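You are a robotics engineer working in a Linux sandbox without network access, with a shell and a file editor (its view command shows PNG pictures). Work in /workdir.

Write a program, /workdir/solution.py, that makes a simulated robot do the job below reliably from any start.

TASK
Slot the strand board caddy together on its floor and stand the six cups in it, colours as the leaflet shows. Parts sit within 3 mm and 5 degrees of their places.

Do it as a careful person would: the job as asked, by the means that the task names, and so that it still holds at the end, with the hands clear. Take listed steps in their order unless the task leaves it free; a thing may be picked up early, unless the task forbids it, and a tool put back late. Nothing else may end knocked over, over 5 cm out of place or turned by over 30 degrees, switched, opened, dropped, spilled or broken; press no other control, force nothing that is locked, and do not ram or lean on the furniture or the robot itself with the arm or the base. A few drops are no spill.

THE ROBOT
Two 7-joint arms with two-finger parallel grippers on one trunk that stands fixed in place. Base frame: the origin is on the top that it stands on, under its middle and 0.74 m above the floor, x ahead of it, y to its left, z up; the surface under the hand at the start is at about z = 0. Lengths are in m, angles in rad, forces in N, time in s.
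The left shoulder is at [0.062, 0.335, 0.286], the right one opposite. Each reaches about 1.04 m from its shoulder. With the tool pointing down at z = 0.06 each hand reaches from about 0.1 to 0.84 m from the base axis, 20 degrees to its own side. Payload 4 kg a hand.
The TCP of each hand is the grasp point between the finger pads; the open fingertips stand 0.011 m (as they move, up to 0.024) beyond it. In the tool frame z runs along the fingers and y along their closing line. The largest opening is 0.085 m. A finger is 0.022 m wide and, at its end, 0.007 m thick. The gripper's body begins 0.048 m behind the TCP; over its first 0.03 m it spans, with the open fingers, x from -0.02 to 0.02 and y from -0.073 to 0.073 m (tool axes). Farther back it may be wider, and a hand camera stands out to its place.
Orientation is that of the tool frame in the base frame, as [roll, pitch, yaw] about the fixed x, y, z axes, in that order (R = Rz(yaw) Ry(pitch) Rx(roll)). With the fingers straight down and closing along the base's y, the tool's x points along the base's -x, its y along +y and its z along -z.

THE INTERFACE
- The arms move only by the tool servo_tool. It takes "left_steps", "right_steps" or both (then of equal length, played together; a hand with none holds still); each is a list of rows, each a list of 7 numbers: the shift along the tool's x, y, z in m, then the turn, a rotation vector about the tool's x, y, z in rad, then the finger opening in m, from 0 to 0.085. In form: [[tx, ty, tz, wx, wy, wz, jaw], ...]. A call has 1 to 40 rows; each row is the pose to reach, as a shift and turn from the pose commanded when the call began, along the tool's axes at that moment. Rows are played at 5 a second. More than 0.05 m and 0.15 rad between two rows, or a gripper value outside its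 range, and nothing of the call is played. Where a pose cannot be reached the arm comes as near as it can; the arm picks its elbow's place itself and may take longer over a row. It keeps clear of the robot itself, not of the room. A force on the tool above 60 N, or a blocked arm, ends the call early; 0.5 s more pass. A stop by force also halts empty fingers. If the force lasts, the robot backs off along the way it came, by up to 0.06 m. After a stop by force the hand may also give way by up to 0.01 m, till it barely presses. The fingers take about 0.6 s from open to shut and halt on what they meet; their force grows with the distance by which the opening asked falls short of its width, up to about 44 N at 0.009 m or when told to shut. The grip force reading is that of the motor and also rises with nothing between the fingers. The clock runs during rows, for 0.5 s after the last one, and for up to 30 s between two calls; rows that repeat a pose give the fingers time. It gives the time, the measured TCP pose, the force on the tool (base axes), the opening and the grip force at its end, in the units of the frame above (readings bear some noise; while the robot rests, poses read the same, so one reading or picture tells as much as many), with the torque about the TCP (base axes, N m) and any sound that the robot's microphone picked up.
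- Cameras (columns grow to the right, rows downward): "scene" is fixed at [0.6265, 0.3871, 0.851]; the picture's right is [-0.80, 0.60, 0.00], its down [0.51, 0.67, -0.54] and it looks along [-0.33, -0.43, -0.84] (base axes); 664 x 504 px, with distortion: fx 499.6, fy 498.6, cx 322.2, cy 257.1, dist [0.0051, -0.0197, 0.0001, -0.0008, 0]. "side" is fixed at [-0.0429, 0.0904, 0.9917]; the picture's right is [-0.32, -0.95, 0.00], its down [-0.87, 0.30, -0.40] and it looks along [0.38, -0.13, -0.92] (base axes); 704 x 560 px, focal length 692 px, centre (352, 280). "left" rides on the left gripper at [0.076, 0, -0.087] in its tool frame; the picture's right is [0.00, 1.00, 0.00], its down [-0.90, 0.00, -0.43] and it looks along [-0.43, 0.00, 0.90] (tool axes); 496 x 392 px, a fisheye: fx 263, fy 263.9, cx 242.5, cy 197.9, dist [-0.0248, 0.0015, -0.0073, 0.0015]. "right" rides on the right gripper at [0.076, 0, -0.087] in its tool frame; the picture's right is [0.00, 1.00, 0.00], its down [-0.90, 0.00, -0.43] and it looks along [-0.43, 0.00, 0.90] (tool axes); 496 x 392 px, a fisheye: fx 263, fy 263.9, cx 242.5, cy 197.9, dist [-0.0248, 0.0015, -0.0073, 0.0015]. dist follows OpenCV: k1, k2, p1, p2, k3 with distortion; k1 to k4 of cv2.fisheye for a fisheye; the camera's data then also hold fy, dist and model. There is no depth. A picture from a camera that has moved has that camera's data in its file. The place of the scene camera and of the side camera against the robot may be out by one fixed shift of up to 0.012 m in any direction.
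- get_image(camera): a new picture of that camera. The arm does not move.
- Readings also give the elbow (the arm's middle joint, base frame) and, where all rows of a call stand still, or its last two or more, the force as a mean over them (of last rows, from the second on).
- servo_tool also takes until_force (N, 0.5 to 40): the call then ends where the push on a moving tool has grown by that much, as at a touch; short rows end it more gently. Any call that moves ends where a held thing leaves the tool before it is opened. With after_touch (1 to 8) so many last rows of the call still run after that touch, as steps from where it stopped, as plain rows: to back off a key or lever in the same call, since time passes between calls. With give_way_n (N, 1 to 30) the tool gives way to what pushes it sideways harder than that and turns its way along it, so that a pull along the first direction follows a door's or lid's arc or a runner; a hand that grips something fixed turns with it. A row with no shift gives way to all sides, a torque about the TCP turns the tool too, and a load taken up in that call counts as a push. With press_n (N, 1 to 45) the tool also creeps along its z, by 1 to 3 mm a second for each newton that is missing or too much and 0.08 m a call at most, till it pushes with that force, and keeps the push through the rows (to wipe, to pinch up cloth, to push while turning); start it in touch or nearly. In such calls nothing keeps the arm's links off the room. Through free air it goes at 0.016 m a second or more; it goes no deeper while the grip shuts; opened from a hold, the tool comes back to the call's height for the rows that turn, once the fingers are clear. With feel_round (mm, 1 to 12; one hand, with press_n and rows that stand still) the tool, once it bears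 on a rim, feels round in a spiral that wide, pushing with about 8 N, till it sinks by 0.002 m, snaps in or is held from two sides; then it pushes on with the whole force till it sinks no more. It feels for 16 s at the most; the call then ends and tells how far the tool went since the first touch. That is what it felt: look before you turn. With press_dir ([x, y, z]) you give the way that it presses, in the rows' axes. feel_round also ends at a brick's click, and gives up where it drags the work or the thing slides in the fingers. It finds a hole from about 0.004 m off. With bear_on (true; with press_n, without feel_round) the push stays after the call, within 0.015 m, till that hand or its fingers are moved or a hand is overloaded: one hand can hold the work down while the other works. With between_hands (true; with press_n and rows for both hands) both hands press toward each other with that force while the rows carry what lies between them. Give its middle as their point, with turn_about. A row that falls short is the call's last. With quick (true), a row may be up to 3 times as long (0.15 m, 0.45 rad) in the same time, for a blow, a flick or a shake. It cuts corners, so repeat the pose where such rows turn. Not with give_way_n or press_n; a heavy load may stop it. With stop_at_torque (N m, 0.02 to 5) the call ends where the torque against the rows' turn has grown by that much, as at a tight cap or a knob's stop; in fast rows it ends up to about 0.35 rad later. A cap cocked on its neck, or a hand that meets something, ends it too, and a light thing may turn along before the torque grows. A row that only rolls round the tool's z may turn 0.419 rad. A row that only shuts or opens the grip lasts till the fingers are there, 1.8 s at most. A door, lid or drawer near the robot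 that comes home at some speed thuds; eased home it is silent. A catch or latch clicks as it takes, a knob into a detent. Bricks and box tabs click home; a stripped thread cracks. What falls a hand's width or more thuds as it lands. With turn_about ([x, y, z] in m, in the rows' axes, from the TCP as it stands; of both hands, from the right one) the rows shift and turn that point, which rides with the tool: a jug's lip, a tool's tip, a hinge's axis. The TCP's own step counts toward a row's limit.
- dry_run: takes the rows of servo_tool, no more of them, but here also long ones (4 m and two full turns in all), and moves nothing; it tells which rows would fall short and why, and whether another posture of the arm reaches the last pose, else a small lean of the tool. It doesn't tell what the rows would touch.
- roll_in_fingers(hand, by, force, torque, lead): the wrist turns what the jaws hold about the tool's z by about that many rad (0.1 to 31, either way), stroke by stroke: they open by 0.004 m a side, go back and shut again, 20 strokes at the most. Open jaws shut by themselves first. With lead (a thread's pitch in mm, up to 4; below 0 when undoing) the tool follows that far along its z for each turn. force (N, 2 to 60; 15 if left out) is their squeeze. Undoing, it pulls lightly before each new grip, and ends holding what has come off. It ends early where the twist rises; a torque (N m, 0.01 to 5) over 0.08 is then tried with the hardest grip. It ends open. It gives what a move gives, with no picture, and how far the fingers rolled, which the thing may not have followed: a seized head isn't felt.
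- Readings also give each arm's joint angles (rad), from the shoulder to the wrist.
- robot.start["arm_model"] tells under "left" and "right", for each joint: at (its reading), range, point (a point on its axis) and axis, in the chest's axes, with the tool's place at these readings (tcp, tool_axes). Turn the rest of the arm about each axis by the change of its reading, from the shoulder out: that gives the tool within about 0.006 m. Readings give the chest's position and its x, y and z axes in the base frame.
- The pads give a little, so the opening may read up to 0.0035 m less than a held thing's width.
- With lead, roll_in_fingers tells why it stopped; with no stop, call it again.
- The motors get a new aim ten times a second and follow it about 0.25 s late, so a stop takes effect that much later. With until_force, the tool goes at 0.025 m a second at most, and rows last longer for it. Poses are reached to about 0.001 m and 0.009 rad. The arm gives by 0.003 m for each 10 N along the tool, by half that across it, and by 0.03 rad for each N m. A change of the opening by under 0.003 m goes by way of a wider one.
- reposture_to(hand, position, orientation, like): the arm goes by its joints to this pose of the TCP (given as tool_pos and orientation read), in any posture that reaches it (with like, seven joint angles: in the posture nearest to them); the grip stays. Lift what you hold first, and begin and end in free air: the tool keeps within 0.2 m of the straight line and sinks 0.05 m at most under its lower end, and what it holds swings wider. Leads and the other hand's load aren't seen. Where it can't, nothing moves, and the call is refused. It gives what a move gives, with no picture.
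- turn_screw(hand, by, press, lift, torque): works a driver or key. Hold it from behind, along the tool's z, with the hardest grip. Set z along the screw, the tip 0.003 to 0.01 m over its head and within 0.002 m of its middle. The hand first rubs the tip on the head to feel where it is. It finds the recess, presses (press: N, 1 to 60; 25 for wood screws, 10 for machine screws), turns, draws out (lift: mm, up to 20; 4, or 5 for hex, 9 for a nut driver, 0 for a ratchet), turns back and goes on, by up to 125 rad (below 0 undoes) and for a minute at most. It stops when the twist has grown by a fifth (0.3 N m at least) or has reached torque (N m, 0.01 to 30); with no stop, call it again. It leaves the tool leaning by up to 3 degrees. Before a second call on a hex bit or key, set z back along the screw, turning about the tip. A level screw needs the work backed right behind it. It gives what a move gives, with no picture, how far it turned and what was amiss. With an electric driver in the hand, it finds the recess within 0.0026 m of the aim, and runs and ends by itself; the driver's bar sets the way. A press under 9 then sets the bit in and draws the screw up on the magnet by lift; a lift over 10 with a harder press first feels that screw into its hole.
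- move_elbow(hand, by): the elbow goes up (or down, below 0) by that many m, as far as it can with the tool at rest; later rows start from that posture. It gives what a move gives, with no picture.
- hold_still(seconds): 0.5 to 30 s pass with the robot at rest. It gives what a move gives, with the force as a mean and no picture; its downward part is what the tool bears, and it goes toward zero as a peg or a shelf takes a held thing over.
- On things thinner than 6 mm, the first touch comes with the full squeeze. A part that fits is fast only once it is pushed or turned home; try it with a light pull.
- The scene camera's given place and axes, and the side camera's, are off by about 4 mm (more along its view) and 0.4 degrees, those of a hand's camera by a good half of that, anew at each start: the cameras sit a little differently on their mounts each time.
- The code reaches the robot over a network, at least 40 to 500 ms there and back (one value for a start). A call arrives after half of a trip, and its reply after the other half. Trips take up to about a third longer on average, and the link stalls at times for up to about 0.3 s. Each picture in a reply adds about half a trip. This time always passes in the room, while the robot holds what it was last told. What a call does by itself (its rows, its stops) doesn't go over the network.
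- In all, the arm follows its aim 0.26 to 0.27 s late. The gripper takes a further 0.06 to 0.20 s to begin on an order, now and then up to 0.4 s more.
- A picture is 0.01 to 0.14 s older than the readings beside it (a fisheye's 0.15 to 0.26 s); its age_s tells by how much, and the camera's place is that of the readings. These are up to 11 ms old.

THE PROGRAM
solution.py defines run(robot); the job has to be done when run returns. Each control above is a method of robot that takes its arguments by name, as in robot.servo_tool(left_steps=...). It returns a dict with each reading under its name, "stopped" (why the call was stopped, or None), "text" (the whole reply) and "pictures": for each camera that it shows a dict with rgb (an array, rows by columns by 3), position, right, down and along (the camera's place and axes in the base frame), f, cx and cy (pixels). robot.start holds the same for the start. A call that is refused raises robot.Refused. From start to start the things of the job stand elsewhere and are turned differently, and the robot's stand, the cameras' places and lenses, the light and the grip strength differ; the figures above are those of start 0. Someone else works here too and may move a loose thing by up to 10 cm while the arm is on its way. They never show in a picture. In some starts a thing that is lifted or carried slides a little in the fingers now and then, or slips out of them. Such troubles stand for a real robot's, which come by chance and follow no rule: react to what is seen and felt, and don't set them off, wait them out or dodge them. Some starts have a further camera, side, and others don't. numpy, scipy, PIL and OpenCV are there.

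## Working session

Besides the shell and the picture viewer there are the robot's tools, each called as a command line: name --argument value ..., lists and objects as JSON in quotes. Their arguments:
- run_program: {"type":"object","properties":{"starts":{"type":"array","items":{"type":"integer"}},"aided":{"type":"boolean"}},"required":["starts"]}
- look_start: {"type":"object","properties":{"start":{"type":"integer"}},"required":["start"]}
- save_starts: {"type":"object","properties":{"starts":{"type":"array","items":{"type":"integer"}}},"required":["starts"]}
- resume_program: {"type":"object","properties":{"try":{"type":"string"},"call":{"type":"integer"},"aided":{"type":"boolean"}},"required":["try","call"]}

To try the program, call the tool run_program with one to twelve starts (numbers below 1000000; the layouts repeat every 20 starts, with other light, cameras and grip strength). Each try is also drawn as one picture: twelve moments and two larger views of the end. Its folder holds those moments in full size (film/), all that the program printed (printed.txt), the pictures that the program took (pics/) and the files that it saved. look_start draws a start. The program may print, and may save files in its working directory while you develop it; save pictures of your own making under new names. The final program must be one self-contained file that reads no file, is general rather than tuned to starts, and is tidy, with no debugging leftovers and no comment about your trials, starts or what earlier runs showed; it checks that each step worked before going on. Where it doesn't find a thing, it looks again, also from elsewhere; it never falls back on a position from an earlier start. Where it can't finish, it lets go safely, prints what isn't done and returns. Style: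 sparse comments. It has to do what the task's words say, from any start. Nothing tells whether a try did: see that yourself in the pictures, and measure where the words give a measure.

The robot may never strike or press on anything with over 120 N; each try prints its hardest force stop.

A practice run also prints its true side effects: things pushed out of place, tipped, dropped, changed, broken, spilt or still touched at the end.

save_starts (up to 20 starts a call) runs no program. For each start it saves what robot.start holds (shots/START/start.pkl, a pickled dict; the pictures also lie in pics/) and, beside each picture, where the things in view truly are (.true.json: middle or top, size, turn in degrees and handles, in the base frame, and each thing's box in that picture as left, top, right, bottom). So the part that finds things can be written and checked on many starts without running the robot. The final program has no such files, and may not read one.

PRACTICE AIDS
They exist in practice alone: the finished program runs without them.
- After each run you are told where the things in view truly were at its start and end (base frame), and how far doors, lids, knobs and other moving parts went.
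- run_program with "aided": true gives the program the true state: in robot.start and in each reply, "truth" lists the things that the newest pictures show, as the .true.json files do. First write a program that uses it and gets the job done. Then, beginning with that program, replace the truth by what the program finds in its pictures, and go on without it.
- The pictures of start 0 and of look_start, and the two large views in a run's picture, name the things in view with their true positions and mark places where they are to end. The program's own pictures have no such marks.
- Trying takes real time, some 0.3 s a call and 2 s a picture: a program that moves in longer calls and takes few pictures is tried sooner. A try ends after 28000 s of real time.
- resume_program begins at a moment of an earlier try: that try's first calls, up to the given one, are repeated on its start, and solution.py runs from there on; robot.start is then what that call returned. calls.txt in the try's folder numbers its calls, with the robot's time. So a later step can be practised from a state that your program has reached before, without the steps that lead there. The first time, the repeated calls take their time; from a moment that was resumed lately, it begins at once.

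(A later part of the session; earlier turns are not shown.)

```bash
    def set_down(self, arm):
        """Put what the hand holds on the table, or else back in the rack."""
        body, room = arm.held, self.room(arm)
        rolls = sorted(np.arange(4) * np.pi / 2, key=lambda roll: (lying(body.kind, roll) @ inv(body.local))[2, 2])
        places = self.table_places(body, 0 if arm.grip in GRIPS[body.kind] else rolls[0]) + self.stations(body) * (arm.grain is not None)
        load = apply(body.local, body.shape.skin)
        for place, turn in itertools.product(places, turns_of(body)):
            move = Move(arm, body, arm.grip, place, turn)
            hover, put = move.poses()[2:]
            way = np.isfinite(move.cost((2, 3))) and room.route(arm, arm.joints, arm.aim, hover, arm.opening, load)
            if way and room.trace(arm, way[1], straight(hover, put), arm.grip.jaw, 0.001) is not None:
                return self.put(move)
        raise Trouble(f'there is no room to set the {body} down')

    def carry_out(self, moves):
        """Make one move, or two with a hand-over between them; False if the thing was not taken."""
        first, last = moves[0], moves[-1]
        for move in moves: LOG('say', '==', move.arm.name, str(move.body), mm(move.grip.pose), 'to', mm(move.place.pose(move.turn)), 'w', move.grip.width)
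        self.take_arm(first.arm)
        if not self.pick(first):
            return False
        if last is not first:
            if not self.travel(first.arm, first.poses()[3]):
                raise Trouble(f'there is no way to hand the {first.body} over')
            self.unpark(last.arm)
            if not (self.pick(last) or self.pick(last)):
                raise Trouble(f'the {last.arm.name} hand cannot take the {first.body} over')
            self.take_arm(last.arm)
        self.put(last)
        if not last.body.astray:
            self.look(last.arm, last.place.parent or last.body)
        return True

    def recover(self, trouble):
        """Free the hands after a mishap, and find what has fallen."""
        LOG('say', 'NOTE recover', trouble)
        if not isinstance(trouble, Lost):
            arm = next((arm for arm in self.arms if arm.held), self.active)
            try:
                self.rise(arm, 0.03)
                if arm.held:
                    self.mishaps.append((arm, arm.held, arm.grip))
                    self.take_arm(arm)
                    self.set_down(arm)
                return
            except Lost as lost:
                trouble = lost
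        arm = trouble.arm
        body, arm.held = arm.held, None
        self.things.remove(body)
        self.rise(arm, 0.07)
        self.find_fallen(arm, body, trouble.spots)


# ---------------------------------------------------------------- the job

class Job(Handler):
    def transfer(self, bodies, places):
        """Bring one of the things to one of the places; gives the move, or None if none is possible."""
        trouble = Trouble(f'the {bodies[0]} cannot be grasped')
        for _ in range(8):
            astray = [body for body in bodies if body.astray]
            moves = self.plan_retrieval(astray[0], places) if astray else [self.plan(bodies, places, self.arms)]
            if moves[0] is None:
                return None
            try:
                if self.carry_out(moves) and moves[-1].place in places:
                    return moves[-1]
            except Trouble as mishap:
                trouble = mishap
                self.recover(mishap)
        raise trouble

    def fill(self, kind, places, colour='wood'):
        places = list(places)
        while places:
            bodies = [b for b in self.things if (b.kind, b.colour) == (kind, colour) and b.parent is not self.floor]
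            move = self.transfer(bodies, places)
            if move is not None:
                places.remove(move.place)
            elif not (kind == 'cross' and self.shift_handle()) and not self.relay(bodies, places):
                raise Trouble(f'no arm can bring the {bodies[0]} to its place')

    def shift_handle(self):
        """The tall handle board keeps the hand off its neighbours in the rack."""
        handle = self.found.boards[-1]
        return handle.local[1, 3] > 0.1 and any(self.transfer([handle], [slot]) for slot in self.stations(handle))

    def relay(self, bodies, places):
        """Stand one of the things where it can be taken on from."""
        body = bodies[0]
        for station in self.stations(body):
            was = body.parent, body.local
            body.put(station.pose(0), station.parent)
            onward = self.plan([body], places, self.arms)
            body.parent, body.local = was
            if onward and self.transfer(bodies, [station]):
                return True
        return False

    def assemble(self):
        floor = self.floor
        self.fill('side', [Place(floor, shift(0, y, 0), TAB) for y in (-PITCH, PITCH)])
        self.fill('cross', [Place(floor, flat(x * PITCH, 0, np.pi / 2), WALL, WALL / 2) for x in (-1.5, -0.5, 0.5, 1.5)])
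        self.fill('handle', [Place(floor, np.eye(4), WALL, WALL / 2)])
        for column, row in itertools.product((1, 0, 2), (0, 1)):
            side = 1 - 2 * row
            place = Place(floor, shift((column - 1) * PITCH, side * PITCH / 2, 0), WALL, aside=side * 0.005)
            self.fill('cup', [place], self.found.pattern[3 * row + column])
E
cat > t34.py <<'E'
# offline: retrieval plans for the drops of run 015
exec(open('fake.py').read().split('class Fit:')[0])
exec('def loadview'+open('dv.py').read().split('def loadview')[1].split('def rv')[0])
def LOG(*a): pass
for f in sorted(g for a in sys.argv[2:] for g in glob.glob('runs/%s*/drop*.pkl'%a)):
    d=_pk.load(open(f,'rb')); s=int(f.split('start')[1].split('/')[0])
    if (d['kind']=='cup')!=(sys.argv[1]=='cup'): continue
    vs=[loadview(f.rsplit('/',1)[0]+'/view%03d.pkl'%i) for i in d['views']]
    job=Job(Fake(_pk.load(open(f'shots/{s%20}/start.pkl','rb')))); JOB[0]=job
    job.things=B=[Body(k,T,colour=c) for k,c,T in vs[0].things]; job.floor,job.rack=B[1:3]
    job.found=fo=Findings.__new__(Findings); fo.table,fo.corner,fo.elbow_room=_pk.load(open('ck/found%d.pkl'%(s%20),'rb')); job.walls=d['walls']
    for b in B[3:]:
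        if b.kind in RACK_ORDER: b.put(b.pose,job.floor if np.linalg.norm(b.pose[:2,3]-job.floor.pose[:2,3])<0.11 else job.rack)
    body=Body(d['kind'],np.eye(4),colour=d['colour']); body.astray=True
    if not os.path.exists(f+'.pose'):
        (find_cup if d['kind']=='cup' else find_board)(body,[vs[i:i+2] for i in range(0,len(vs)-1,2)],B,d['spot']*(1,1,0)+(0,0,0.03)); _pk.dump(body.local,open(f+'.pose','wb'))
    body.local=_pk.load(open(f+'.pose','rb')); B.append(body); fl=job.floor
    P={'side':[Place(fl,shift(0,y,0),TAB) for y in (-PITCH,PITCH)],'cross':[Place(fl,flat(x*PITCH,0,np.pi/2),WALL,WALL/2) for x in (-1.5,-.5,.5,1.5)],'handle':[Place(fl,np.eye(4),WALL,WALL/2)],'cup':[Place(fl,shift(-PITCH,PITCH/2,0),WALL,aside=0.005)]}[body.kind]
    P=[p for p in P if all(apart(b.pose,p.pose(0))[0]>0.01 for b in B if b is not body)]
    if body.kind=='handle' and s==4: P=job.stations(body)[:1]
    t=time.time()
    try: r=' + '.join('%s w%.0f at %s lean %.2f/%.2f -> %s'%(m.arm.name,m.grip.width*1000,np.round(apply(m.grip.pose,(0,0,0.015))*1000),np.arccos(-m.poses()[1][2,2]),np.arccos(-m.poses()[3][2,2]),m.place.parent or mm(m.place.local)[:3]) for m in job.plan_retrieval(body,P))
    except Trouble as e: r=e
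    print(f[9:-4],body.kind,'table',len(job.table_places(body)),r,'%.0fs'%(time.time()-t),flush=True)
E
(OMP_NUM_THREADS=1 timeout 560 python3 t34.py cup 015 > o2.txt 2>&1 &); OMP_NUM_THREADS=1 timeout 560 python3 t34.py board 015 2>&1 | sed 's/  */ /g' | tail -20 | cut -c1-220; sed 's/  */ /g' o2.txt | tail -20 | cut -c1-200
```

```text
Traceback (most recent call last):
 File "/workdir/t34.py", line 8, in <module>
 vs=[loadview(f.rsplit('/',1)[0]+'/view%03d.pkl'%i) for i in d['views']]
 ~~~~~~~~^^^^^^^^^^^^^^^^^^^^^^^^^^^^^^^^^^^^^^
 File "<string>", line 2, in loadview
NameError: name 'pickle' is not defined. Did you forget to import 'pickle'?
Traceback (most recent call last):
 File "/workdir/t34.py", line 8, in <module>
 vs=[loadview(f.rsplit('/',1)[0]+'/view%03d.pkl'%i) for i in d['views']]
 ~~~~~~~~^^^^^^^^^^^^^^^^^^^^^^^^^^^^^^^^^^^^^^
 File "<string>", line 2, in loadview
NameError: name 'pickle' is not defined. Did you forget to import 'pickle'?
```

```bash
cd /workdir && wc -l src/*.py && cat build.sh && cat t34.py
```

```text
   302 src/a_geom.py
   226 src/b_vision.py
    43 src/b_z_grain.py
   195 src/c_find.py
   162 src/c_z_fallen.py
   221 src/d_motion.py
   131 src/e_driver.py
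   194 src/f_watch.py
   271 src/g_plan.py
   275 src/h_job.py
  2020 total
#!/bin/bash
cd /workdir; cat src/*.py > solution.py; for f in "$@"; do cat $f >> solution.py; done
# offline: retrieval plans for the drops of run 015
exec(open('fake.py').read().split('class Fit:')[0])
exec('def loadview'+open('dv.py').read().split('def loadview')[1].split('def rv')[0])
def LOG(*a): pass
for f in sorted(g for a in sys.argv[2:] for g in glob.glob('runs/%s*/drop*.pkl'%a)):
    d=_pk.load(open(f,'rb')); s=int(f.split('start')[1].split('/')[0])
    if (d['kind']=='cup')!=(sys.argv[1]=='cup'): continue
    vs=[loadview(f.rsplit('/',1)[0]+'/view%03d.pkl'%i) for i in d['views']]
    job=Job(Fake(_pk.load(open(f'shots/{s%20}/start.pkl','rb')))); JOB[0]=job
    job.things=B=[Body(k,T,colour=c) for k,c,T in vs[0].things]; job.floor,job.rack=B[1:3]
    job.found=fo=Findings.__new__(Findings); fo.table,fo.corner,fo.elbow_room=_pk.load(open('ck/found%d.pkl'%(s%20),'rb')); job.walls=d['walls']
    for b in B[3:]:
        if b.kind in RACK_ORDER: b.put(b.pose,job.floor if np.linalg.norm(b.pose[:2,3]-job.floor.pose[:2,3])<0.11 else job.rack)
    body=Body(d['kind'],np.eye(4),colour=d['colour']); body.astray=True
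    if not os.path.exists(f+'.pose'):
        (find_cup if d['kind']=='cup' else find_board)(body,[vs[i:i+2] for i in range(0,len(vs)-1,2)],B,d['spot']*(1,1,0)+(0,0,0.03)); _pk.dump(body.local,open(f+'.pose','wb'))
    body.local=_pk.load(open(f+'.pose','rb')); B.append(body); fl=job.floor
    P={'side':[Place(fl,shift(0,y,0),TAB) for y in (-PITCH,PITCH)],'cross':[Place(fl,flat(x*PITCH,0,np.pi/2),WALL,WALL/2) for x in (-1.5,-.5,.5,1.5)],'handle':[Place(fl,np.eye(4),WALL,WALL/2)],'cup':[Place(fl,shift(-PITCH,PITCH/2,0),WALL,aside=0.005)]}[body.kind]
    P=[p for p in P if all(apart(b.pose,p.pose(0))[0]>0.01 for b in B if b is not body)]
    if body.kind=='handle' and s==4: P=job.stations(body)[:1]
    t=time.time()
    try: r=' + '.join('%s w%.0f at %s lean %.2f/%.2f -> %s'%(m.arm.name,m.grip.width*1000,np.round(apply(m.grip.pose,(0,0,0.015))*1000),np.arccos(-m.poses()[1][2,2]),np.arccos(-m.poses()[3][2,2]),m.place.parent or mm(m.place.local)[:3]) for m in job.plan_retrieval(body,P))
    except Trouble as e: r=e
    print(f[9:-4],body.kind,'table',len(job.table_places(body)),r,'%.0fs'%(time.time()-t),flush=True)
```

```bash
cd /workdir && cat src/g_plan.py
```

```text
# ---------------------------------------------------------------- grips and places

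LIFT = 0.075


class Grip:
    """A tool pose in a thing's frame, with the opening to come with and the width between the pads."""

    def __init__(self, pad, inset, jaw, width, cost, drop=0.0):
        self.pose = pad @ shift(z=inset - tip_reach(width))
        self.jaw, self.width, self.cost, self.drop = jaw, width, cost, drop


def board_grips(kind):
    top, depths = {'side': (WALL, (0.035, 0.028)), 'cross': (WALL, (0.024,)), 'handle': (0.12, (0.036, 0.024))}[kind]
    for depth, flip, lean in itertools.product(depths, (0, np.pi), (0, 0.17, -0.17, 0.35, -0.35, 0.52, -0.52)):
        height = top - depth + 0.012 * np.cos(lean) + 0.011 * abs(np.sin(lean))
        yield Grip(pointing_down((0, 0, height), flip, lean), 0.012, 0.022, THICK, 6 * lean ** 2 + 60 * (depths[0] - depth))


def cup_grips():
    slope = CUP_HALF * (1 - CUP_TAPER) / CUP_TOP
    for drop, quarter, lean in itertools.product((0.007, 0), range(4), (0, 0.2, -0.2, 0.45, -0.45, 0.7, -0.7)):
        turn, cost = flat(0, 0, quarter * np.pi / 2), 10 * lean ** 2 + (drop == 0)
        height = CUP_TOP - 0.0142 - drop + 0.007 * np.cos(lean) + 0.011 * abs(np.sin(lean))
        yield Grip(turn @ pointing_down((0, 0, height), 0, lean), 0.007, 0.066, 2 * CUP_HALF, cost, drop)
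        wall = turn @ frame((0, CUP_HALF - 0.001 - slope * drop, height), (-slope, 0, 0))
        for flip in (0, np.pi):
            yield Grip(wall @ pointing_down((0, 0, 0), flip, lean), 0.007, 0.014, 0.0028, 0.7 + cost, drop)


def rough_board_grips(kind):
    """Across the board's width from either face, and across its thickness from all round."""
    spans = {'side': [(0.063, -TAB, WALL), (0.015, 0, WALL)], 'cross': [(0.047, 0, WALL), (0.018, 0, WALL)],
             'handle': [(0.025, 0.1, 0.12), (0.014, 0, 0.074), (0.103, 0, WALL)]}[kind]
    for (x, low, high), end, face, flip, lean in itertools.product(spans, (-1, 1), (-1, 1), (0, np.pi), (0, 0.3, -0.3)):
        pad = frame((end * x, 0, (low + high) / 2), (face * np.pi / 2, 0, 0)) @ pointing_down((0, 0, 0.011 * abs(np.sin(lean))), flip, lean)
        for inset, spare in ((0.009, 0.011), (0.002, 0.011)):
            yield Grip(pad, inset, min(0.085, high - low + spare), high - low, 150 * x ** 2 + 12 * lean ** 2 + 0.5 * (inset < 0.005))
    shape = SHAPES[kind]
    patch = np.array(list(itertools.product(np.arange(-0.01, 0.011, 0.004), [0], np.arange(-0.026, 0, 0.004))))
    for lean, offset in itertools.product(np.arange(0, 6.2, np.pi / 8), np.arange(-0.09, 0.1, 0.03)):
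        for depth in np.arange(-0.12, 0.04, 0.003):
            tip = pointing_down(shape.middle, 0, lean) @ shift(offset, 0, depth)
            if (gaps(shape.planes, apply(tip, patch)) < 0.0005).sum() >= 20:
                yield from (Grip(tip @ flat(0, 0, flip), 0, 0.019, THICK, 0.5 + 150 * (offset ** 2 + depth ** 2)) for flip in (0, np.pi))
                break


def rough_cup_grips():
    for quarter, lean, inset in itertools.product(range(4), np.arange(0, 6.2, np.pi / 12), (0.003, -0.008)):
        yield Grip(pointing_down((0, 0, CUP_TOP / 2), quarter * np.pi / 2, lean), inset, 0.064, 0.0492, 1 + (inset < 0))


def keeping_off(kind, grips):
    """Those grips in which the hand's body and camera keep off the thing."""
    return [g for g in grips if gaps(gripper(g.width)[0][:5], apply(inv(g.pose), SHAPES[kind].skin)).min() > 0.012]


GRIPS = {kind: keeping_off(kind, cup_grips() if kind == 'cup' else board_grips(kind)) for kind in ('side', 'cross', 'handle', 'cup')}


def rough_grips(kind):
    """Grips that will do to pick up a thing that is astray."""
    return keeping_off(kind, rough_cup_grips() if kind == 'cup' else rough_board_grips(kind))


class Place:
    """Where a thing is to go, in its parent's frame. At entry above that it may first touch; at rim it must fit."""

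    def __init__(self, parent, local, entry=0.0, rim=None, aside=0.0, lie=np.eye(4)):
        self.parent, self.local, self.entry, self.aside, self.lie = parent, local, entry, aside, lie
        self.rim = entry if rim is None else rim

    def pose(self, turn, offset=np.eye(4)):
        return (np.eye(4) if self.parent is None else self.parent.pose) @ self.local @ offset @ flat(0, 0, turn) @ self.lie

    def hover(self, turn):
        return self.pose(turn, shift(0, self.aside, self.entry + 0.03))


def turns_of(body):
    return np.arange(0, 6, np.pi / 2 if body.kind == 'cup' else np.pi)


def lying(kind, roll):
    """The pose of a thing that rests at the origin, rolled about its x."""
    shape = SHAPES[kind]
    T = frame(turn=(roll, 0, 0)) @ shift(*-shape.middle)
    return raised(T, -apply(T, shape.corners)[:, 2].min())


class Move:
    def __init__(self, arm, body, grip, place, turn):
        self.arm, self.body, self.grip, self.place, self.turn = arm, body, grip, place, turn
        self.drop = grip.drop if place.entry else 0.0

    def short_of_grip(self, distance):
        pick = self.body.pose @ self.grip.pose
        return pick @ shift(z=-distance) if self.body.astray else raised(pick, distance)

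    def poses(self):
        """Above the thing, on it, above its place and in its place."""
        put = raised(self.place.pose(self.turn) @ self.grip.pose, self.drop)
        return self.short_of_grip(LIFT), self.short_of_grip(0), self.place.hover(self.turn) @ self.grip.pose, put

    def cost(self, which=(0, 1, 2, 3)):
        poses, total = self.poses(), self.grip.cost
        for i in which:
            total += self.arm.strain(poses[i]) / 2 if np.isfinite(total) else 0
        return total


class Planner(Watcher):
    """Chooses arm, grip and way."""

    def __init__(self, robot):
        super().__init__(robot)
        self.mishaps, self.known = [], {}

    def rooms(self, arm, body, joints=None, hands=()):
        """The room with the thing and without it; the other arm is parked unless its joints are given."""
        other = self.other(arm)
        links = other.capsules(other.park_joints) if joints is None else other.capsules(joints)[:4]
        return [Room([b for b in self.things if b is not without] + list(hands), links, self.walls, True) for without in (None, body)]

    def lift_off(self, move, room, pick):
        """The way up with the thing in hand; a loose one may be drawn away from what overhangs it."""
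        load = apply(move.body.pose, move.body.shape.skin[::2]) + (0, 0, 0.01)
        slants = [(0, 0)] + [(0.012, 0), (-0.012, 0), (0, 0.012), (0, -0.012)] * (move.body.parent is None)

        def gap(slant):
            return min(0.005, *(room.gap(load + (*slant, z), 0.01) for z in (0.003, 0.03, 0.06)))
        bend = shift(*max(slants, key=gap), 0.015) @ pick
        clear = raised(bend, 0.015)
        return straight(pick, bend, 0.006) + straight(bend, clear, 0.01) + straight(clear, raised(bend, LIFT - 0.015))

    def descent(self, arm, upper, lower, jaw, room, free):
        """The joints above a pose that the empty hand can get down to, or None."""
        key = arm, room, jaw, tuple(lower.round(4).ravel())
            start = (arm.elbow_up(arm.joints), arm.aim) if arm is self.active else (arm.ready_joints, arm.ready)
            way = free.hand_clear(arm, lower, jaw, 0.002) and room.route(arm, *start, upper, jaw)
            self.known[key] = way[1] if way and free.trace(arm, way[1], straight(upper, lower), jaw, 0.002) is not None else None

    def reaches(self, move, room, free):
        above, pick = move.poses()[:2]
        if free.hand_clear(move.arm, pick, move.grip.width, 0.001):
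            return self.descent(move.arm, above, pick, move.grip.jaw, room, free)
        return None

    def feasible(self, move, room, free, onward=None):
        """The joints at the end of the move, or None if it cannot be made."""
        arm, jaw, onward = move.arm, move.grip.jaw, onward or free
        _, pick, hover, put = move.poses()
        if not (free.hand_clear(arm, pick, jaw, 0.002) and onward.hand_clear(arm, put, jaw, 0.003)):
            return None
        if self.descent(arm, hover, put, jaw, onward, onward) is None or (q := self.reaches(move, room, free)) is None:
            return None
        lifted = self.lift_off(move, onward, pick)[-1]
        q = onward.trace(arm, q, [lifted], jaw, 0.002)
        load = apply(inv(move.grip.pose), move.body.shape.skin)
        way = None if q is None else onward.route(arm, arm.elbow_up(q), lifted, hover, jaw, load)
        return way and onward.trace(arm, way[1], straight(hover, put), jaw, 0.002)

    def plan(self, bodies, places, arms, grips=None):
        """The easiest move of one of these things to one of these places, or None."""
        options, rooms, self.known = [], {}, {}
        for arm, body in itertools.product(arms, bodies):
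            rooms[arm, body] = room, free = self.rooms(arm, body)
            for grip in grips or GRIPS[body.kind]:
                moves = [Move(arm, body, grip, place, turn) for place in places for turn in turns_of(body)]
                if moves and np.isfinite(moves[0].cost((0, 1))) and free.hand_clear(arm, moves[0].poses()[1], grip.jaw, 0.002):
                    for move in moves:
                        yaws = [arm.polar(T)[3] for T in move.poses()[1::2]]
                        extra = 0.5 * (arm is not self.active) + 3 * self.mishaps.count((arm, body, grip))
                        options.append((move.cost() + extra + 0.05 * abs(yaws[0] - yaws[1]), move))
        options = sorted((option for option in options if np.isfinite(option[0])), key=lambda option: option[0])
        return next((m for _, m in options if self.feasible(m, *rooms[m.arm, m.body]) is not None), None)

    def hand_over_options(self, giver, body, places):
        taker, (room, free) = self.other(giver), self.rooms(giver, body)
        spots = ((0.38, 0, 0.24), (0.3, 0, 0.3), (0.46, 0, 0.32), (0.38, 0.1, 0.3), (0.38, -0.1, 0.3))
        air = [Place(None, flat(x, y, yaw, z), lie=frame(turn=(roll, 0, 0)) @ shift(*-body.shape.middle))
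               for (x, y, z), yaw, roll in itertools.product(spots, np.arange(12) * np.pi / 6, np.arange(-2, 3) * np.pi / 4)]
        onward = self.rooms(taker, body)[1]
        seconds = []
        for grip in GRIPS[body.kind]:
            moves = [Move(taker, body, grip, place, turn) for place in places for turn in turns_of(body)]
            moves = sorted((m for m in moves if np.isfinite(m.cost((2, 3)))), key=lambda m: places.index(m.place) + m.cost((2, 3)))
            move = next((m for m in moves if self.descent(taker, *m.poses()[2:], grip.jaw, onward, onward) is not None), None)
            if move:
                seconds.append((move, move.cost((2, 3)) + np.array([taker.strain(spot.pose(0) @ grip.pose) for spot in air])))
        firsts = sorted((Move(giver, body, grip, air[0], 0) for grip in rough_grips(body.kind)), key=lambda m: m.cost((0, 1)))
        count = 0
        for first in firsts:
            grip, cost = first.grip, first.cost((0, 1)) + 3 * self.mishaps.count((giver, body, first.grip))
            if count == 10 or not np.isfinite(cost):
                return
            mates = [s for s in seconds if hands_apart(grip, s[0].grip)] if free.hand_clear(giver, first.poses()[1], grip.jaw, 0.002) else []
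            if mates and self.reaches(first, room, free) is not None:
                count += 1
                costs = cost + np.array([giver.strain(spot.pose(0) @ grip.pose) for spot in air]) + [mate[1] for mate in mates]
                for i, j in zip(*np.unravel_index(np.argsort(costs, axis=None)[:12], costs.shape)):
                    yield costs[i, j], Move(giver, body, grip, air[j], 0), mates[i][0], (room, free), onward

    def plan_hand_over(self, body, places):
        """One arm's move into the air and the other's from there, or None."""
        self.known, was = {}, body.local
        options = [o for giver in self.arms for o in self.hand_over_options(giver, body, places) if np.isfinite(o[0])]
        for _, first, second, rooms, onward in sorted(options, key=lambda option: option[0]):
            joints = self.feasible(first, *rooms)
            if joints is not None:
                body.local, active, self.active = first.place.pose(0), self.active, None
                hand = hand_body(body.local @ first.grip.pose, first.grip.width)
                works = self.feasible(second, *self.rooms(second.arm, body, joints, [hand]), onward) is not None
                body.local, self.active = was, active
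                if works:
                    return first, second
        return None

    def table_places(self, body, roll=0.0, count=10):
        """Bare places on the table, those first that both arms reach best."""
        room, lie = Room([b for b in self.things if b is not body], [], self.walls), lying(body.kind, roll)
        size, half = (0.065, 0) if body.kind == 'cup' else (0.08 if body.kind == 'handle' else 0.045, body.shape.corners[:, 0].max() - 0.02)
        line = np.unique([(x, 0, 0.012) for x in np.linspace(-half, half, 5)], axis=0)
        patch = (line[:, None] + [(r * np.cos(a), r * np.sin(a), 0) for r in (0.02, size / 2, size) for a in np.arange(0, 6.2, 0.3)]).reshape(-1, 3)
        spots = []
        for x, y, turn in itertools.product(np.arange(0.09, 0.66, 0.03), np.arange(-0.51, 0.6, 0.03), range(4 if half else 1)):
            T = flat(x, y, heading(self.floor.pose) + turn * np.pi / 4)
            if all(self.found.bare_round(*p[:2]) > size for p in apply(T, line)):
                if room.gap(apply(T, patch), 0.02) > 0.008 and room.robot_gap(apply(T, patch), []) > 0.03:
                    spots.append((max(abs(np.hypot(*(arm.shoulder[:2] - (x, y))) - 0.42) for arm in self.arms), T))
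        spread = []
        for _, T in sorted(spots, key=lambda spot: spot[0]):
            if all(apart(T, other)[0] > 0.055 for other in spread):
                spread.append(T)
        return [Place(None, T, lie=lie) for T in spread[:count]]

    def stations(self, body):
        """Where a thing can be stood for a while."""
        if body.kind == 'cup':
            return self.table_places(body)
        taken = [round(b.local[1, 3] / RACK_PITCH) + 3 for b in self.things if b.parent is self.rack]
        return [Place(self.rack, rack_slot(i, body.kind), RACK_TOP - RACK_FOOT) for i, made_for in enumerate(RACK_ORDER)
                if i not in taken and (made_for == 'cross') == (body.kind == 'cross')]

    def plan_retrieval(self, body, places):
        """The moves that take a thing that is astray to its place, or at least to where it lies better."""
        for goals in (places, self.stations(body)):
            if move := self.plan([body], goals, self.arms):
                return [move]
        if body.kind == 'cup':
            rolls = (0, np.pi / 2)
        elif moves := self.plan_hand_over(body, places + self.stations(body)):
            return moves
        else:
            rolls = (0, np.pi / 2, -np.pi / 2)
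        for roll in rolls:
            if move := self.plan([body], self.table_places(body, roll, 5), self.arms, rough_grips(body.kind)):
                return [move]
        raise Trouble(f'the {body} lies where no hand can take it')


def hands_apart(first, second):
    """Whether two hands can come to and hold one thing with these grips."""
    return all(gaps(gripper(first.jaw)[0], apply(inv(first.pose) @ second.pose @ shift(z=-d), gripper(second.jaw)[1])).min() > 0.012
               for d in (0, 0.03, 0.06))
```

```bash
cd /workdir && cat src/h_job.py
```

```text
# ---------------------------------------------------------------- handling

def steps(start, goal, step):
    n = int(np.ceil(apart(start, goal)[0] / step))
    return [blend(start, goal)(f) for f in np.linspace(0, 1, n + 1)[1:]]


class Handler(Planner):
    """Takes things and puts them in place."""
    chance = np.random.default_rng(1)

    def come_near(self, move):
        """Bring the open hand to just short of its grip; False if the thing is not as the plan expects."""
        arm, body, jaw = move.arm, move.body, move.grip.jaw
        if not self.travel(arm, move.short_of_grip(LIFT), jaw):
            self.mishaps.append((arm, body, move.grip))
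            return False
        if body.astray:
            if self.look_round(arm, body, move.short_of_grip(LIFT), jaw):
                return self.travel(arm, move.short_of_grip(LIFT), jaw)
            if body.parent is None:
                self.find_fallen(arm, body, [body.middle])
            return False
        if not self.look(arm, body.parent or body, ROUGH):
            return False
        if self.play(arm, straight(arm.aim, move.short_of_grip(0.04), 0.015), rest=3) or not self.look(arm, body.parent or body):
            self.rise(arm, 0.04)
            return False
        self.trim(arm, 0.7)
        return True

    def pick(self, move):
        """Take the thing, also from the other hand; False if that did not work."""
        arm, body, grip, giver = move.arm, move.body, move.grip, self.other(move.arm)
        if not self.come_near(move):
            return False
        bend, pick = move.short_of_grip(0.036), move.short_of_grip(0)
        back = unit(bend[:3, 3] - pick[:3, 3])
        self.play(arm, steps(arm.aim, bend, 0.004) + steps(bend, pick, 0.004), rest=1, until_force=7)
        LOG('down', arm, pick, None)
        if (arm.pose - pick)[:3, 3] @ back < 0.004:
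            self.set_jaw(arm, 0.0)
        LOG('shut', arm, pick, None)
        if not max(grip.width - 0.004, 0.6 * grip.width) < arm.opening < grip.width + 0.003:
            self.mishaps.append((arm, body, grip))
            self.set_jaw(arm, grip.jaw)
            self.rise(arm, LIFT, back)
            return False
        way = [] if giver.held else self.lift_off(move, self.room(arm, body), arm.aim)
        off = twist(inv(arm.pose) @ body.pose @ grip.pose) * (1, 0, 1, 0, 1, 0)
        body.parent, body.local = arm, frame(off[:3], off[3:]) @ inv(grip.pose)
        arm.held, arm.grip, arm.grain = body, grip, None
        if giver.held:
            giver.held = None
            self.set_jaw(giver, giver.grip.jaw)
            self.rise(giver, 0.07, -giver.aim[:3, 2])
        if body.kind != 'cup' and grip in GRIPS[body.kind]:
            self.mark_held(arm)
        self.play(arm, way, rest=2)
        LOG('lifted', arm, raised(pick, LIFT), None)
        return True

    def mark_held(self, arm):
        view, body = self.view(arm.name), arm.held
        fit = Fit([view], [body], self.things, {body: (0.001, 0.0004, 0, 0, 0, 0.003)}, FINE)
        LOG('look', arm, view, fit)
        if fit.agreement()[0] < 0.7:
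            fit.undo()
        arm.grain = Grain(view, body)

    @staticmethod
    def height(move):
        return move.body.pose[2, 3] - move.place.pose(0)[2, 3]

    @staticmethod
    def goal(move, height, offset=(0, 0, 0)):
        return move.place.pose(move.turn, flat(*offset, height)) @ inv(move.body.local)

    def rub(self, move, size):
        """Slide the board about on the rim under a light push, so that it drops in where it fits."""
        arm = move.arm
        for phase in self.chance.uniform(0, 2 * np.pi, (4, 3)):
            offsets = size * np.sin(phase + np.outer(range(14), (0.4, 0.95, 0.6))) * (0.0016, 0.0012, 0.009)
            height = self.height(move)
            self.play(arm, [self.goal(move, height, offset) for offset in offsets], press_n=2.5, press_dir=(-arm.aim[2, :3]).tolist())
            arm.aim = raised(arm.aim, arm.pose[2, 3] - arm.aim[2, 3])
            LOG('say', '   rub h %.1f' % (1000 * self.height(move)), np.round(twist(inv(move.place.pose(move.turn)) @ move.body.pose)[[0, 1, 5]] * 1000, 1), np.round(arm.force, 1), np.round(arm.moment, 2))
            if self.height(move) < move.place.rim - 0.003:
                return

    def enter(self, move):
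        """Bring the board's joints in, never pushing hard enough to turn it in the fingers."""
        arm, body, place = move.arm, move.body, move.place
        for size in (1, 1.4, 1, 1.8, 1, 1.4, 2):
            held = body.local
            self.play(arm, steps(arm.aim, self.goal(move, place.entry + 0.004), 0.004), rest=2, until_force=7)
            self.trim(arm, 0.5)
            start = self.goal(move, self.height(move))
            self.play(arm, [start] + steps(start, self.goal(move, place.rim - 0.005), 0.0012), rest=1, until_force=3.5)
            LOG('say', '   peck at', np.round(twist(inv(place.pose(move.turn)) @ body.pose)[[0, 1, 5]] * 1000, 1), 'h %.1f' % (1000 * self.height(move)), np.round(arm.force, 1))
            if self.height(move) > place.rim - 0.003:
                self.rub(move, size)
            self.glance(arm, place.parent)
            if self.height(move) < place.rim - 0.003 and apart(held, body.local)[1] < 0.025:
                return True
            self.draw_out(move, 0.008)
            if not self.look(arm, place.parent):
                break
        return False

    def draw_out(self, move, clearance):
        arm = move.arm
        self.trim(arm)
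        self.play(arm, steps(arm.aim, raised(arm.aim, max(0.004, move.place.entry + clearance - self.height(move))), 0.003), rest=2)

    def push_home(self, move):
        arm = move.arm
        for force in (6, 10, 14):
            self.play(arm, steps(arm.aim, raised(arm.aim, -self.height(move) - 0.004), 0.002), rest=1, until_force=force)
            LOG('say', '   home h %.1f' % (1000 * self.height(move)), np.round(arm.force, 1), np.round(arm.moment, 2))
            if self.height(move) > 0.002:
                self.glance(arm, move.place.parent)
            if self.height(move) <= 0.002:
                return True
            self.trim(arm)
            self.play(arm, [arm.aim @ frame((x, y, -0.001)) for x, y in ((0.001, 0), (0, 0.001), (-0.001, 0), (0, -0.001), (0, 0))], rest=1)
        return False

    def lower(self, move):
        """Lower a cup into its cell, or a thing onto the table."""
        arm, place = move.arm, move.place
        for x, y in ((0, 0), (0, 0), (0.003, 0), (-0.003, 0), (0, 0.003), (0, -0.003)):
            top = self.goal(move, place.entry + 0.004, (x, y, 0))
            bottom = self.goal(move, -0.003, (x, y, 0))
            bottom[2, 3] = max(bottom[2, 3], move.poses()[3][2, 3] - 0.002)
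            self.play(arm, steps(arm.aim, top, 0.004) + steps(top, bottom, 0.003), rest=1, until_force=5)
            LOG('say', '   cup h %.1f' % (1000 * self.height(move)), np.round(arm.force, 1))
            if self.height(move) < 0.022 or place.parent is None:
                return True
            self.play(arm, steps(arm.aim, raised(arm.aim, 0.015), 0.005), rest=2)
            self.glance(arm, place.parent)
        return False

    def let_go(self, move):
        arm, body, place = move.arm, move.body, move.place
        body.put(place.pose(move.turn), place.parent)
        body.astray, arm.held = place.parent is None and (body.kind != 'cup' or place.lie[2, 2] < 0.9), None
        self.set_jaw(arm, move.grip.jaw)
        self.rise(arm, 0.06)

    def put(self, move):
        arm, body, place = move.arm, move.body, move.place
        for _ in range(4):
            if not self.travel(arm, place.hover(move.turn) @ inv(body.local)):
                raise Trouble(f'there is no way to the place of the {body}')
            if place.parent is None or self.look(arm, place.parent, ROUGH):
                break
        else:
            raise Trouble(f'the place of the {body} is not to be seen')
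        if not (self.lower(move) if body.kind == 'cup' or place.parent is None else self.enter(move) and self.push_home(move)):
            self.draw_out(move, 0.03)
            raise Trouble(f'the {body} does not go in')
        self.let_go(move)

    def set_down(self, arm):
        """Put what the hand holds on the table, or else back in the rack."""
        body, room = arm.held, self.room(arm)
        rolls = sorted(np.arange(4) * np.pi / 2, key=lambda roll: (lying(body.kind, roll) @ inv(body.local))[2, 2])
        places = self.table_places(body, 0 if arm.grip in GRIPS[body.kind] else rolls[0]) + self.stations(body) * (arm.grain is not None)
        load = apply(body.local, body.shape.skin)
        for place, turn in itertools.product(places, turns_of(body)):
            move = Move(arm, body, arm.grip, place, turn)
            hover, put = move.poses()[2:]
            way = np.isfinite(move.cost((2, 3))) and room.route(arm, arm.joints, arm.aim, hover, arm.opening, load)
            if way and room.trace(arm, way[1], straight(hover, put), arm.grip.jaw, 0.001) is not None:
                return self.put(move)
        raise Trouble(f'there is no room to set the {body} down')

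    def carry_out(self, moves):
        """Make one move, or two with a hand-over between them; False if the thing was not taken."""
        first, last = moves[0], moves[-1]
        for move in moves: LOG('say', '==', move.arm.name, str(move.body), mm(move.grip.pose), 'to', mm(move.place.pose(move.turn)), 'w', move.grip.width)
        self.take_arm(first.arm)
        if not self.pick(first):
            return False
        if last is not first:
            if not self.travel(first.arm, first.poses()[3]):
                raise Trouble(f'there is no way to hand the {first.body} over')
            self.unpark(last.arm)
            if not (self.pick(last) or self.pick(last)):
                raise Trouble(f'the {last.arm.name} hand cannot take the {first.body} over')
            self.take_arm(last.arm)
        self.put(last)
        if not last.body.astray:
            self.look(last.arm, last.place.parent or last.body)
        return True

    def recover(self, trouble):
        """Free the hands after a mishap, and find what has fallen."""
        LOG('say', 'NOTE recover', trouble)
        if not isinstance(trouble, Lost):
            arm = next((arm for arm in self.arms if arm.held), self.active)
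            try:
                self.rise(arm, 0.03)
                if arm.held:
                    self.mishaps.append((arm, arm.held, arm.grip))
                    self.take_arm(arm)
                    self.set_down(arm)
                return
            except Lost as lost:
                trouble = lost
        arm = trouble.arm
        body, arm.held = arm.held, None
        self.things.remove(body)
        self.rise(arm, 0.07)
        self.find_fallen(arm, body, trouble.spots)


# ---------------------------------------------------------------- the job

class Job(Handler):
    def transfer(self, bodies, places):
        """Bring one of the things to one of the places; gives the move, or None if none is possible."""
        trouble = Trouble(f'the {bodies[0]} cannot be grasped')
        for _ in range(8):
            astray = [body for body in bodies if body.astray]
            moves = self.plan_retrieval(astray[0], places) if astray else [self.plan(bodies, places, self.arms)]
            if moves[0] is None:
                return None
            try:
                if self.carry_out(moves) and moves[-1].place in places:
                    return moves[-1]
            except Trouble as mishap:
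                trouble = mishap
                self.recover(mishap)
        raise trouble

    def fill(self, kind, places, colour='wood'):
        places = list(places)
        while places:
            bodies = [b for b in self.things if (b.kind, b.colour) == (kind, colour) and b.parent is not self.floor]
            move = self.transfer(bodies, places)
            if move is not None:
                places.remove(move.place)
            elif not (kind == 'cross' and self.shift_handle()) and not self.relay(bodies, places):
                raise Trouble(f'no arm can bring the {bodies[0]} to its place')

    def shift_handle(self):
        """The tall handle board keeps the hand off its neighbours in the rack."""
        handle = self.found.boards[-1]
        return handle.local[1, 3] > 0.1 and any(self.transfer([handle], [slot]) for slot in self.stations(handle))

    def relay(self, bodies, places):
        """Stand one of the things where it can be taken on from."""
        body = bodies[0]
        for station in self.stations(body):
            was = body.parent, body.local
            body.put(station.pose(0), station.parent)
            onward = self.plan([body], places, self.arms)
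            body.parent, body.local = was
            if onward and self.transfer(bodies, [station]):
                return True
        return False

    def assemble(self):
        floor = self.floor
        self.fill('side', [Place(floor, shift(0, y, 0), TAB) for y in (-PITCH, PITCH)])
        self.fill('cross', [Place(floor, flat(x * PITCH, 0, np.pi / 2), WALL, WALL / 2) for x in (-1.5, -0.5, 0.5, 1.5)])
        self.fill('handle', [Place(floor, np.eye(4), WALL, WALL / 2)])
        for column, row in itertools.product((1, 0, 2), (0, 1)):
            side = 1 - 2 * row
            place = Place(floor, shift((column - 1) * PITCH, side * PITCH / 2, 0), WALL, aside=side * 0.005)
            self.fill('cup', [place], self.found.pattern[3 * row + column])
```

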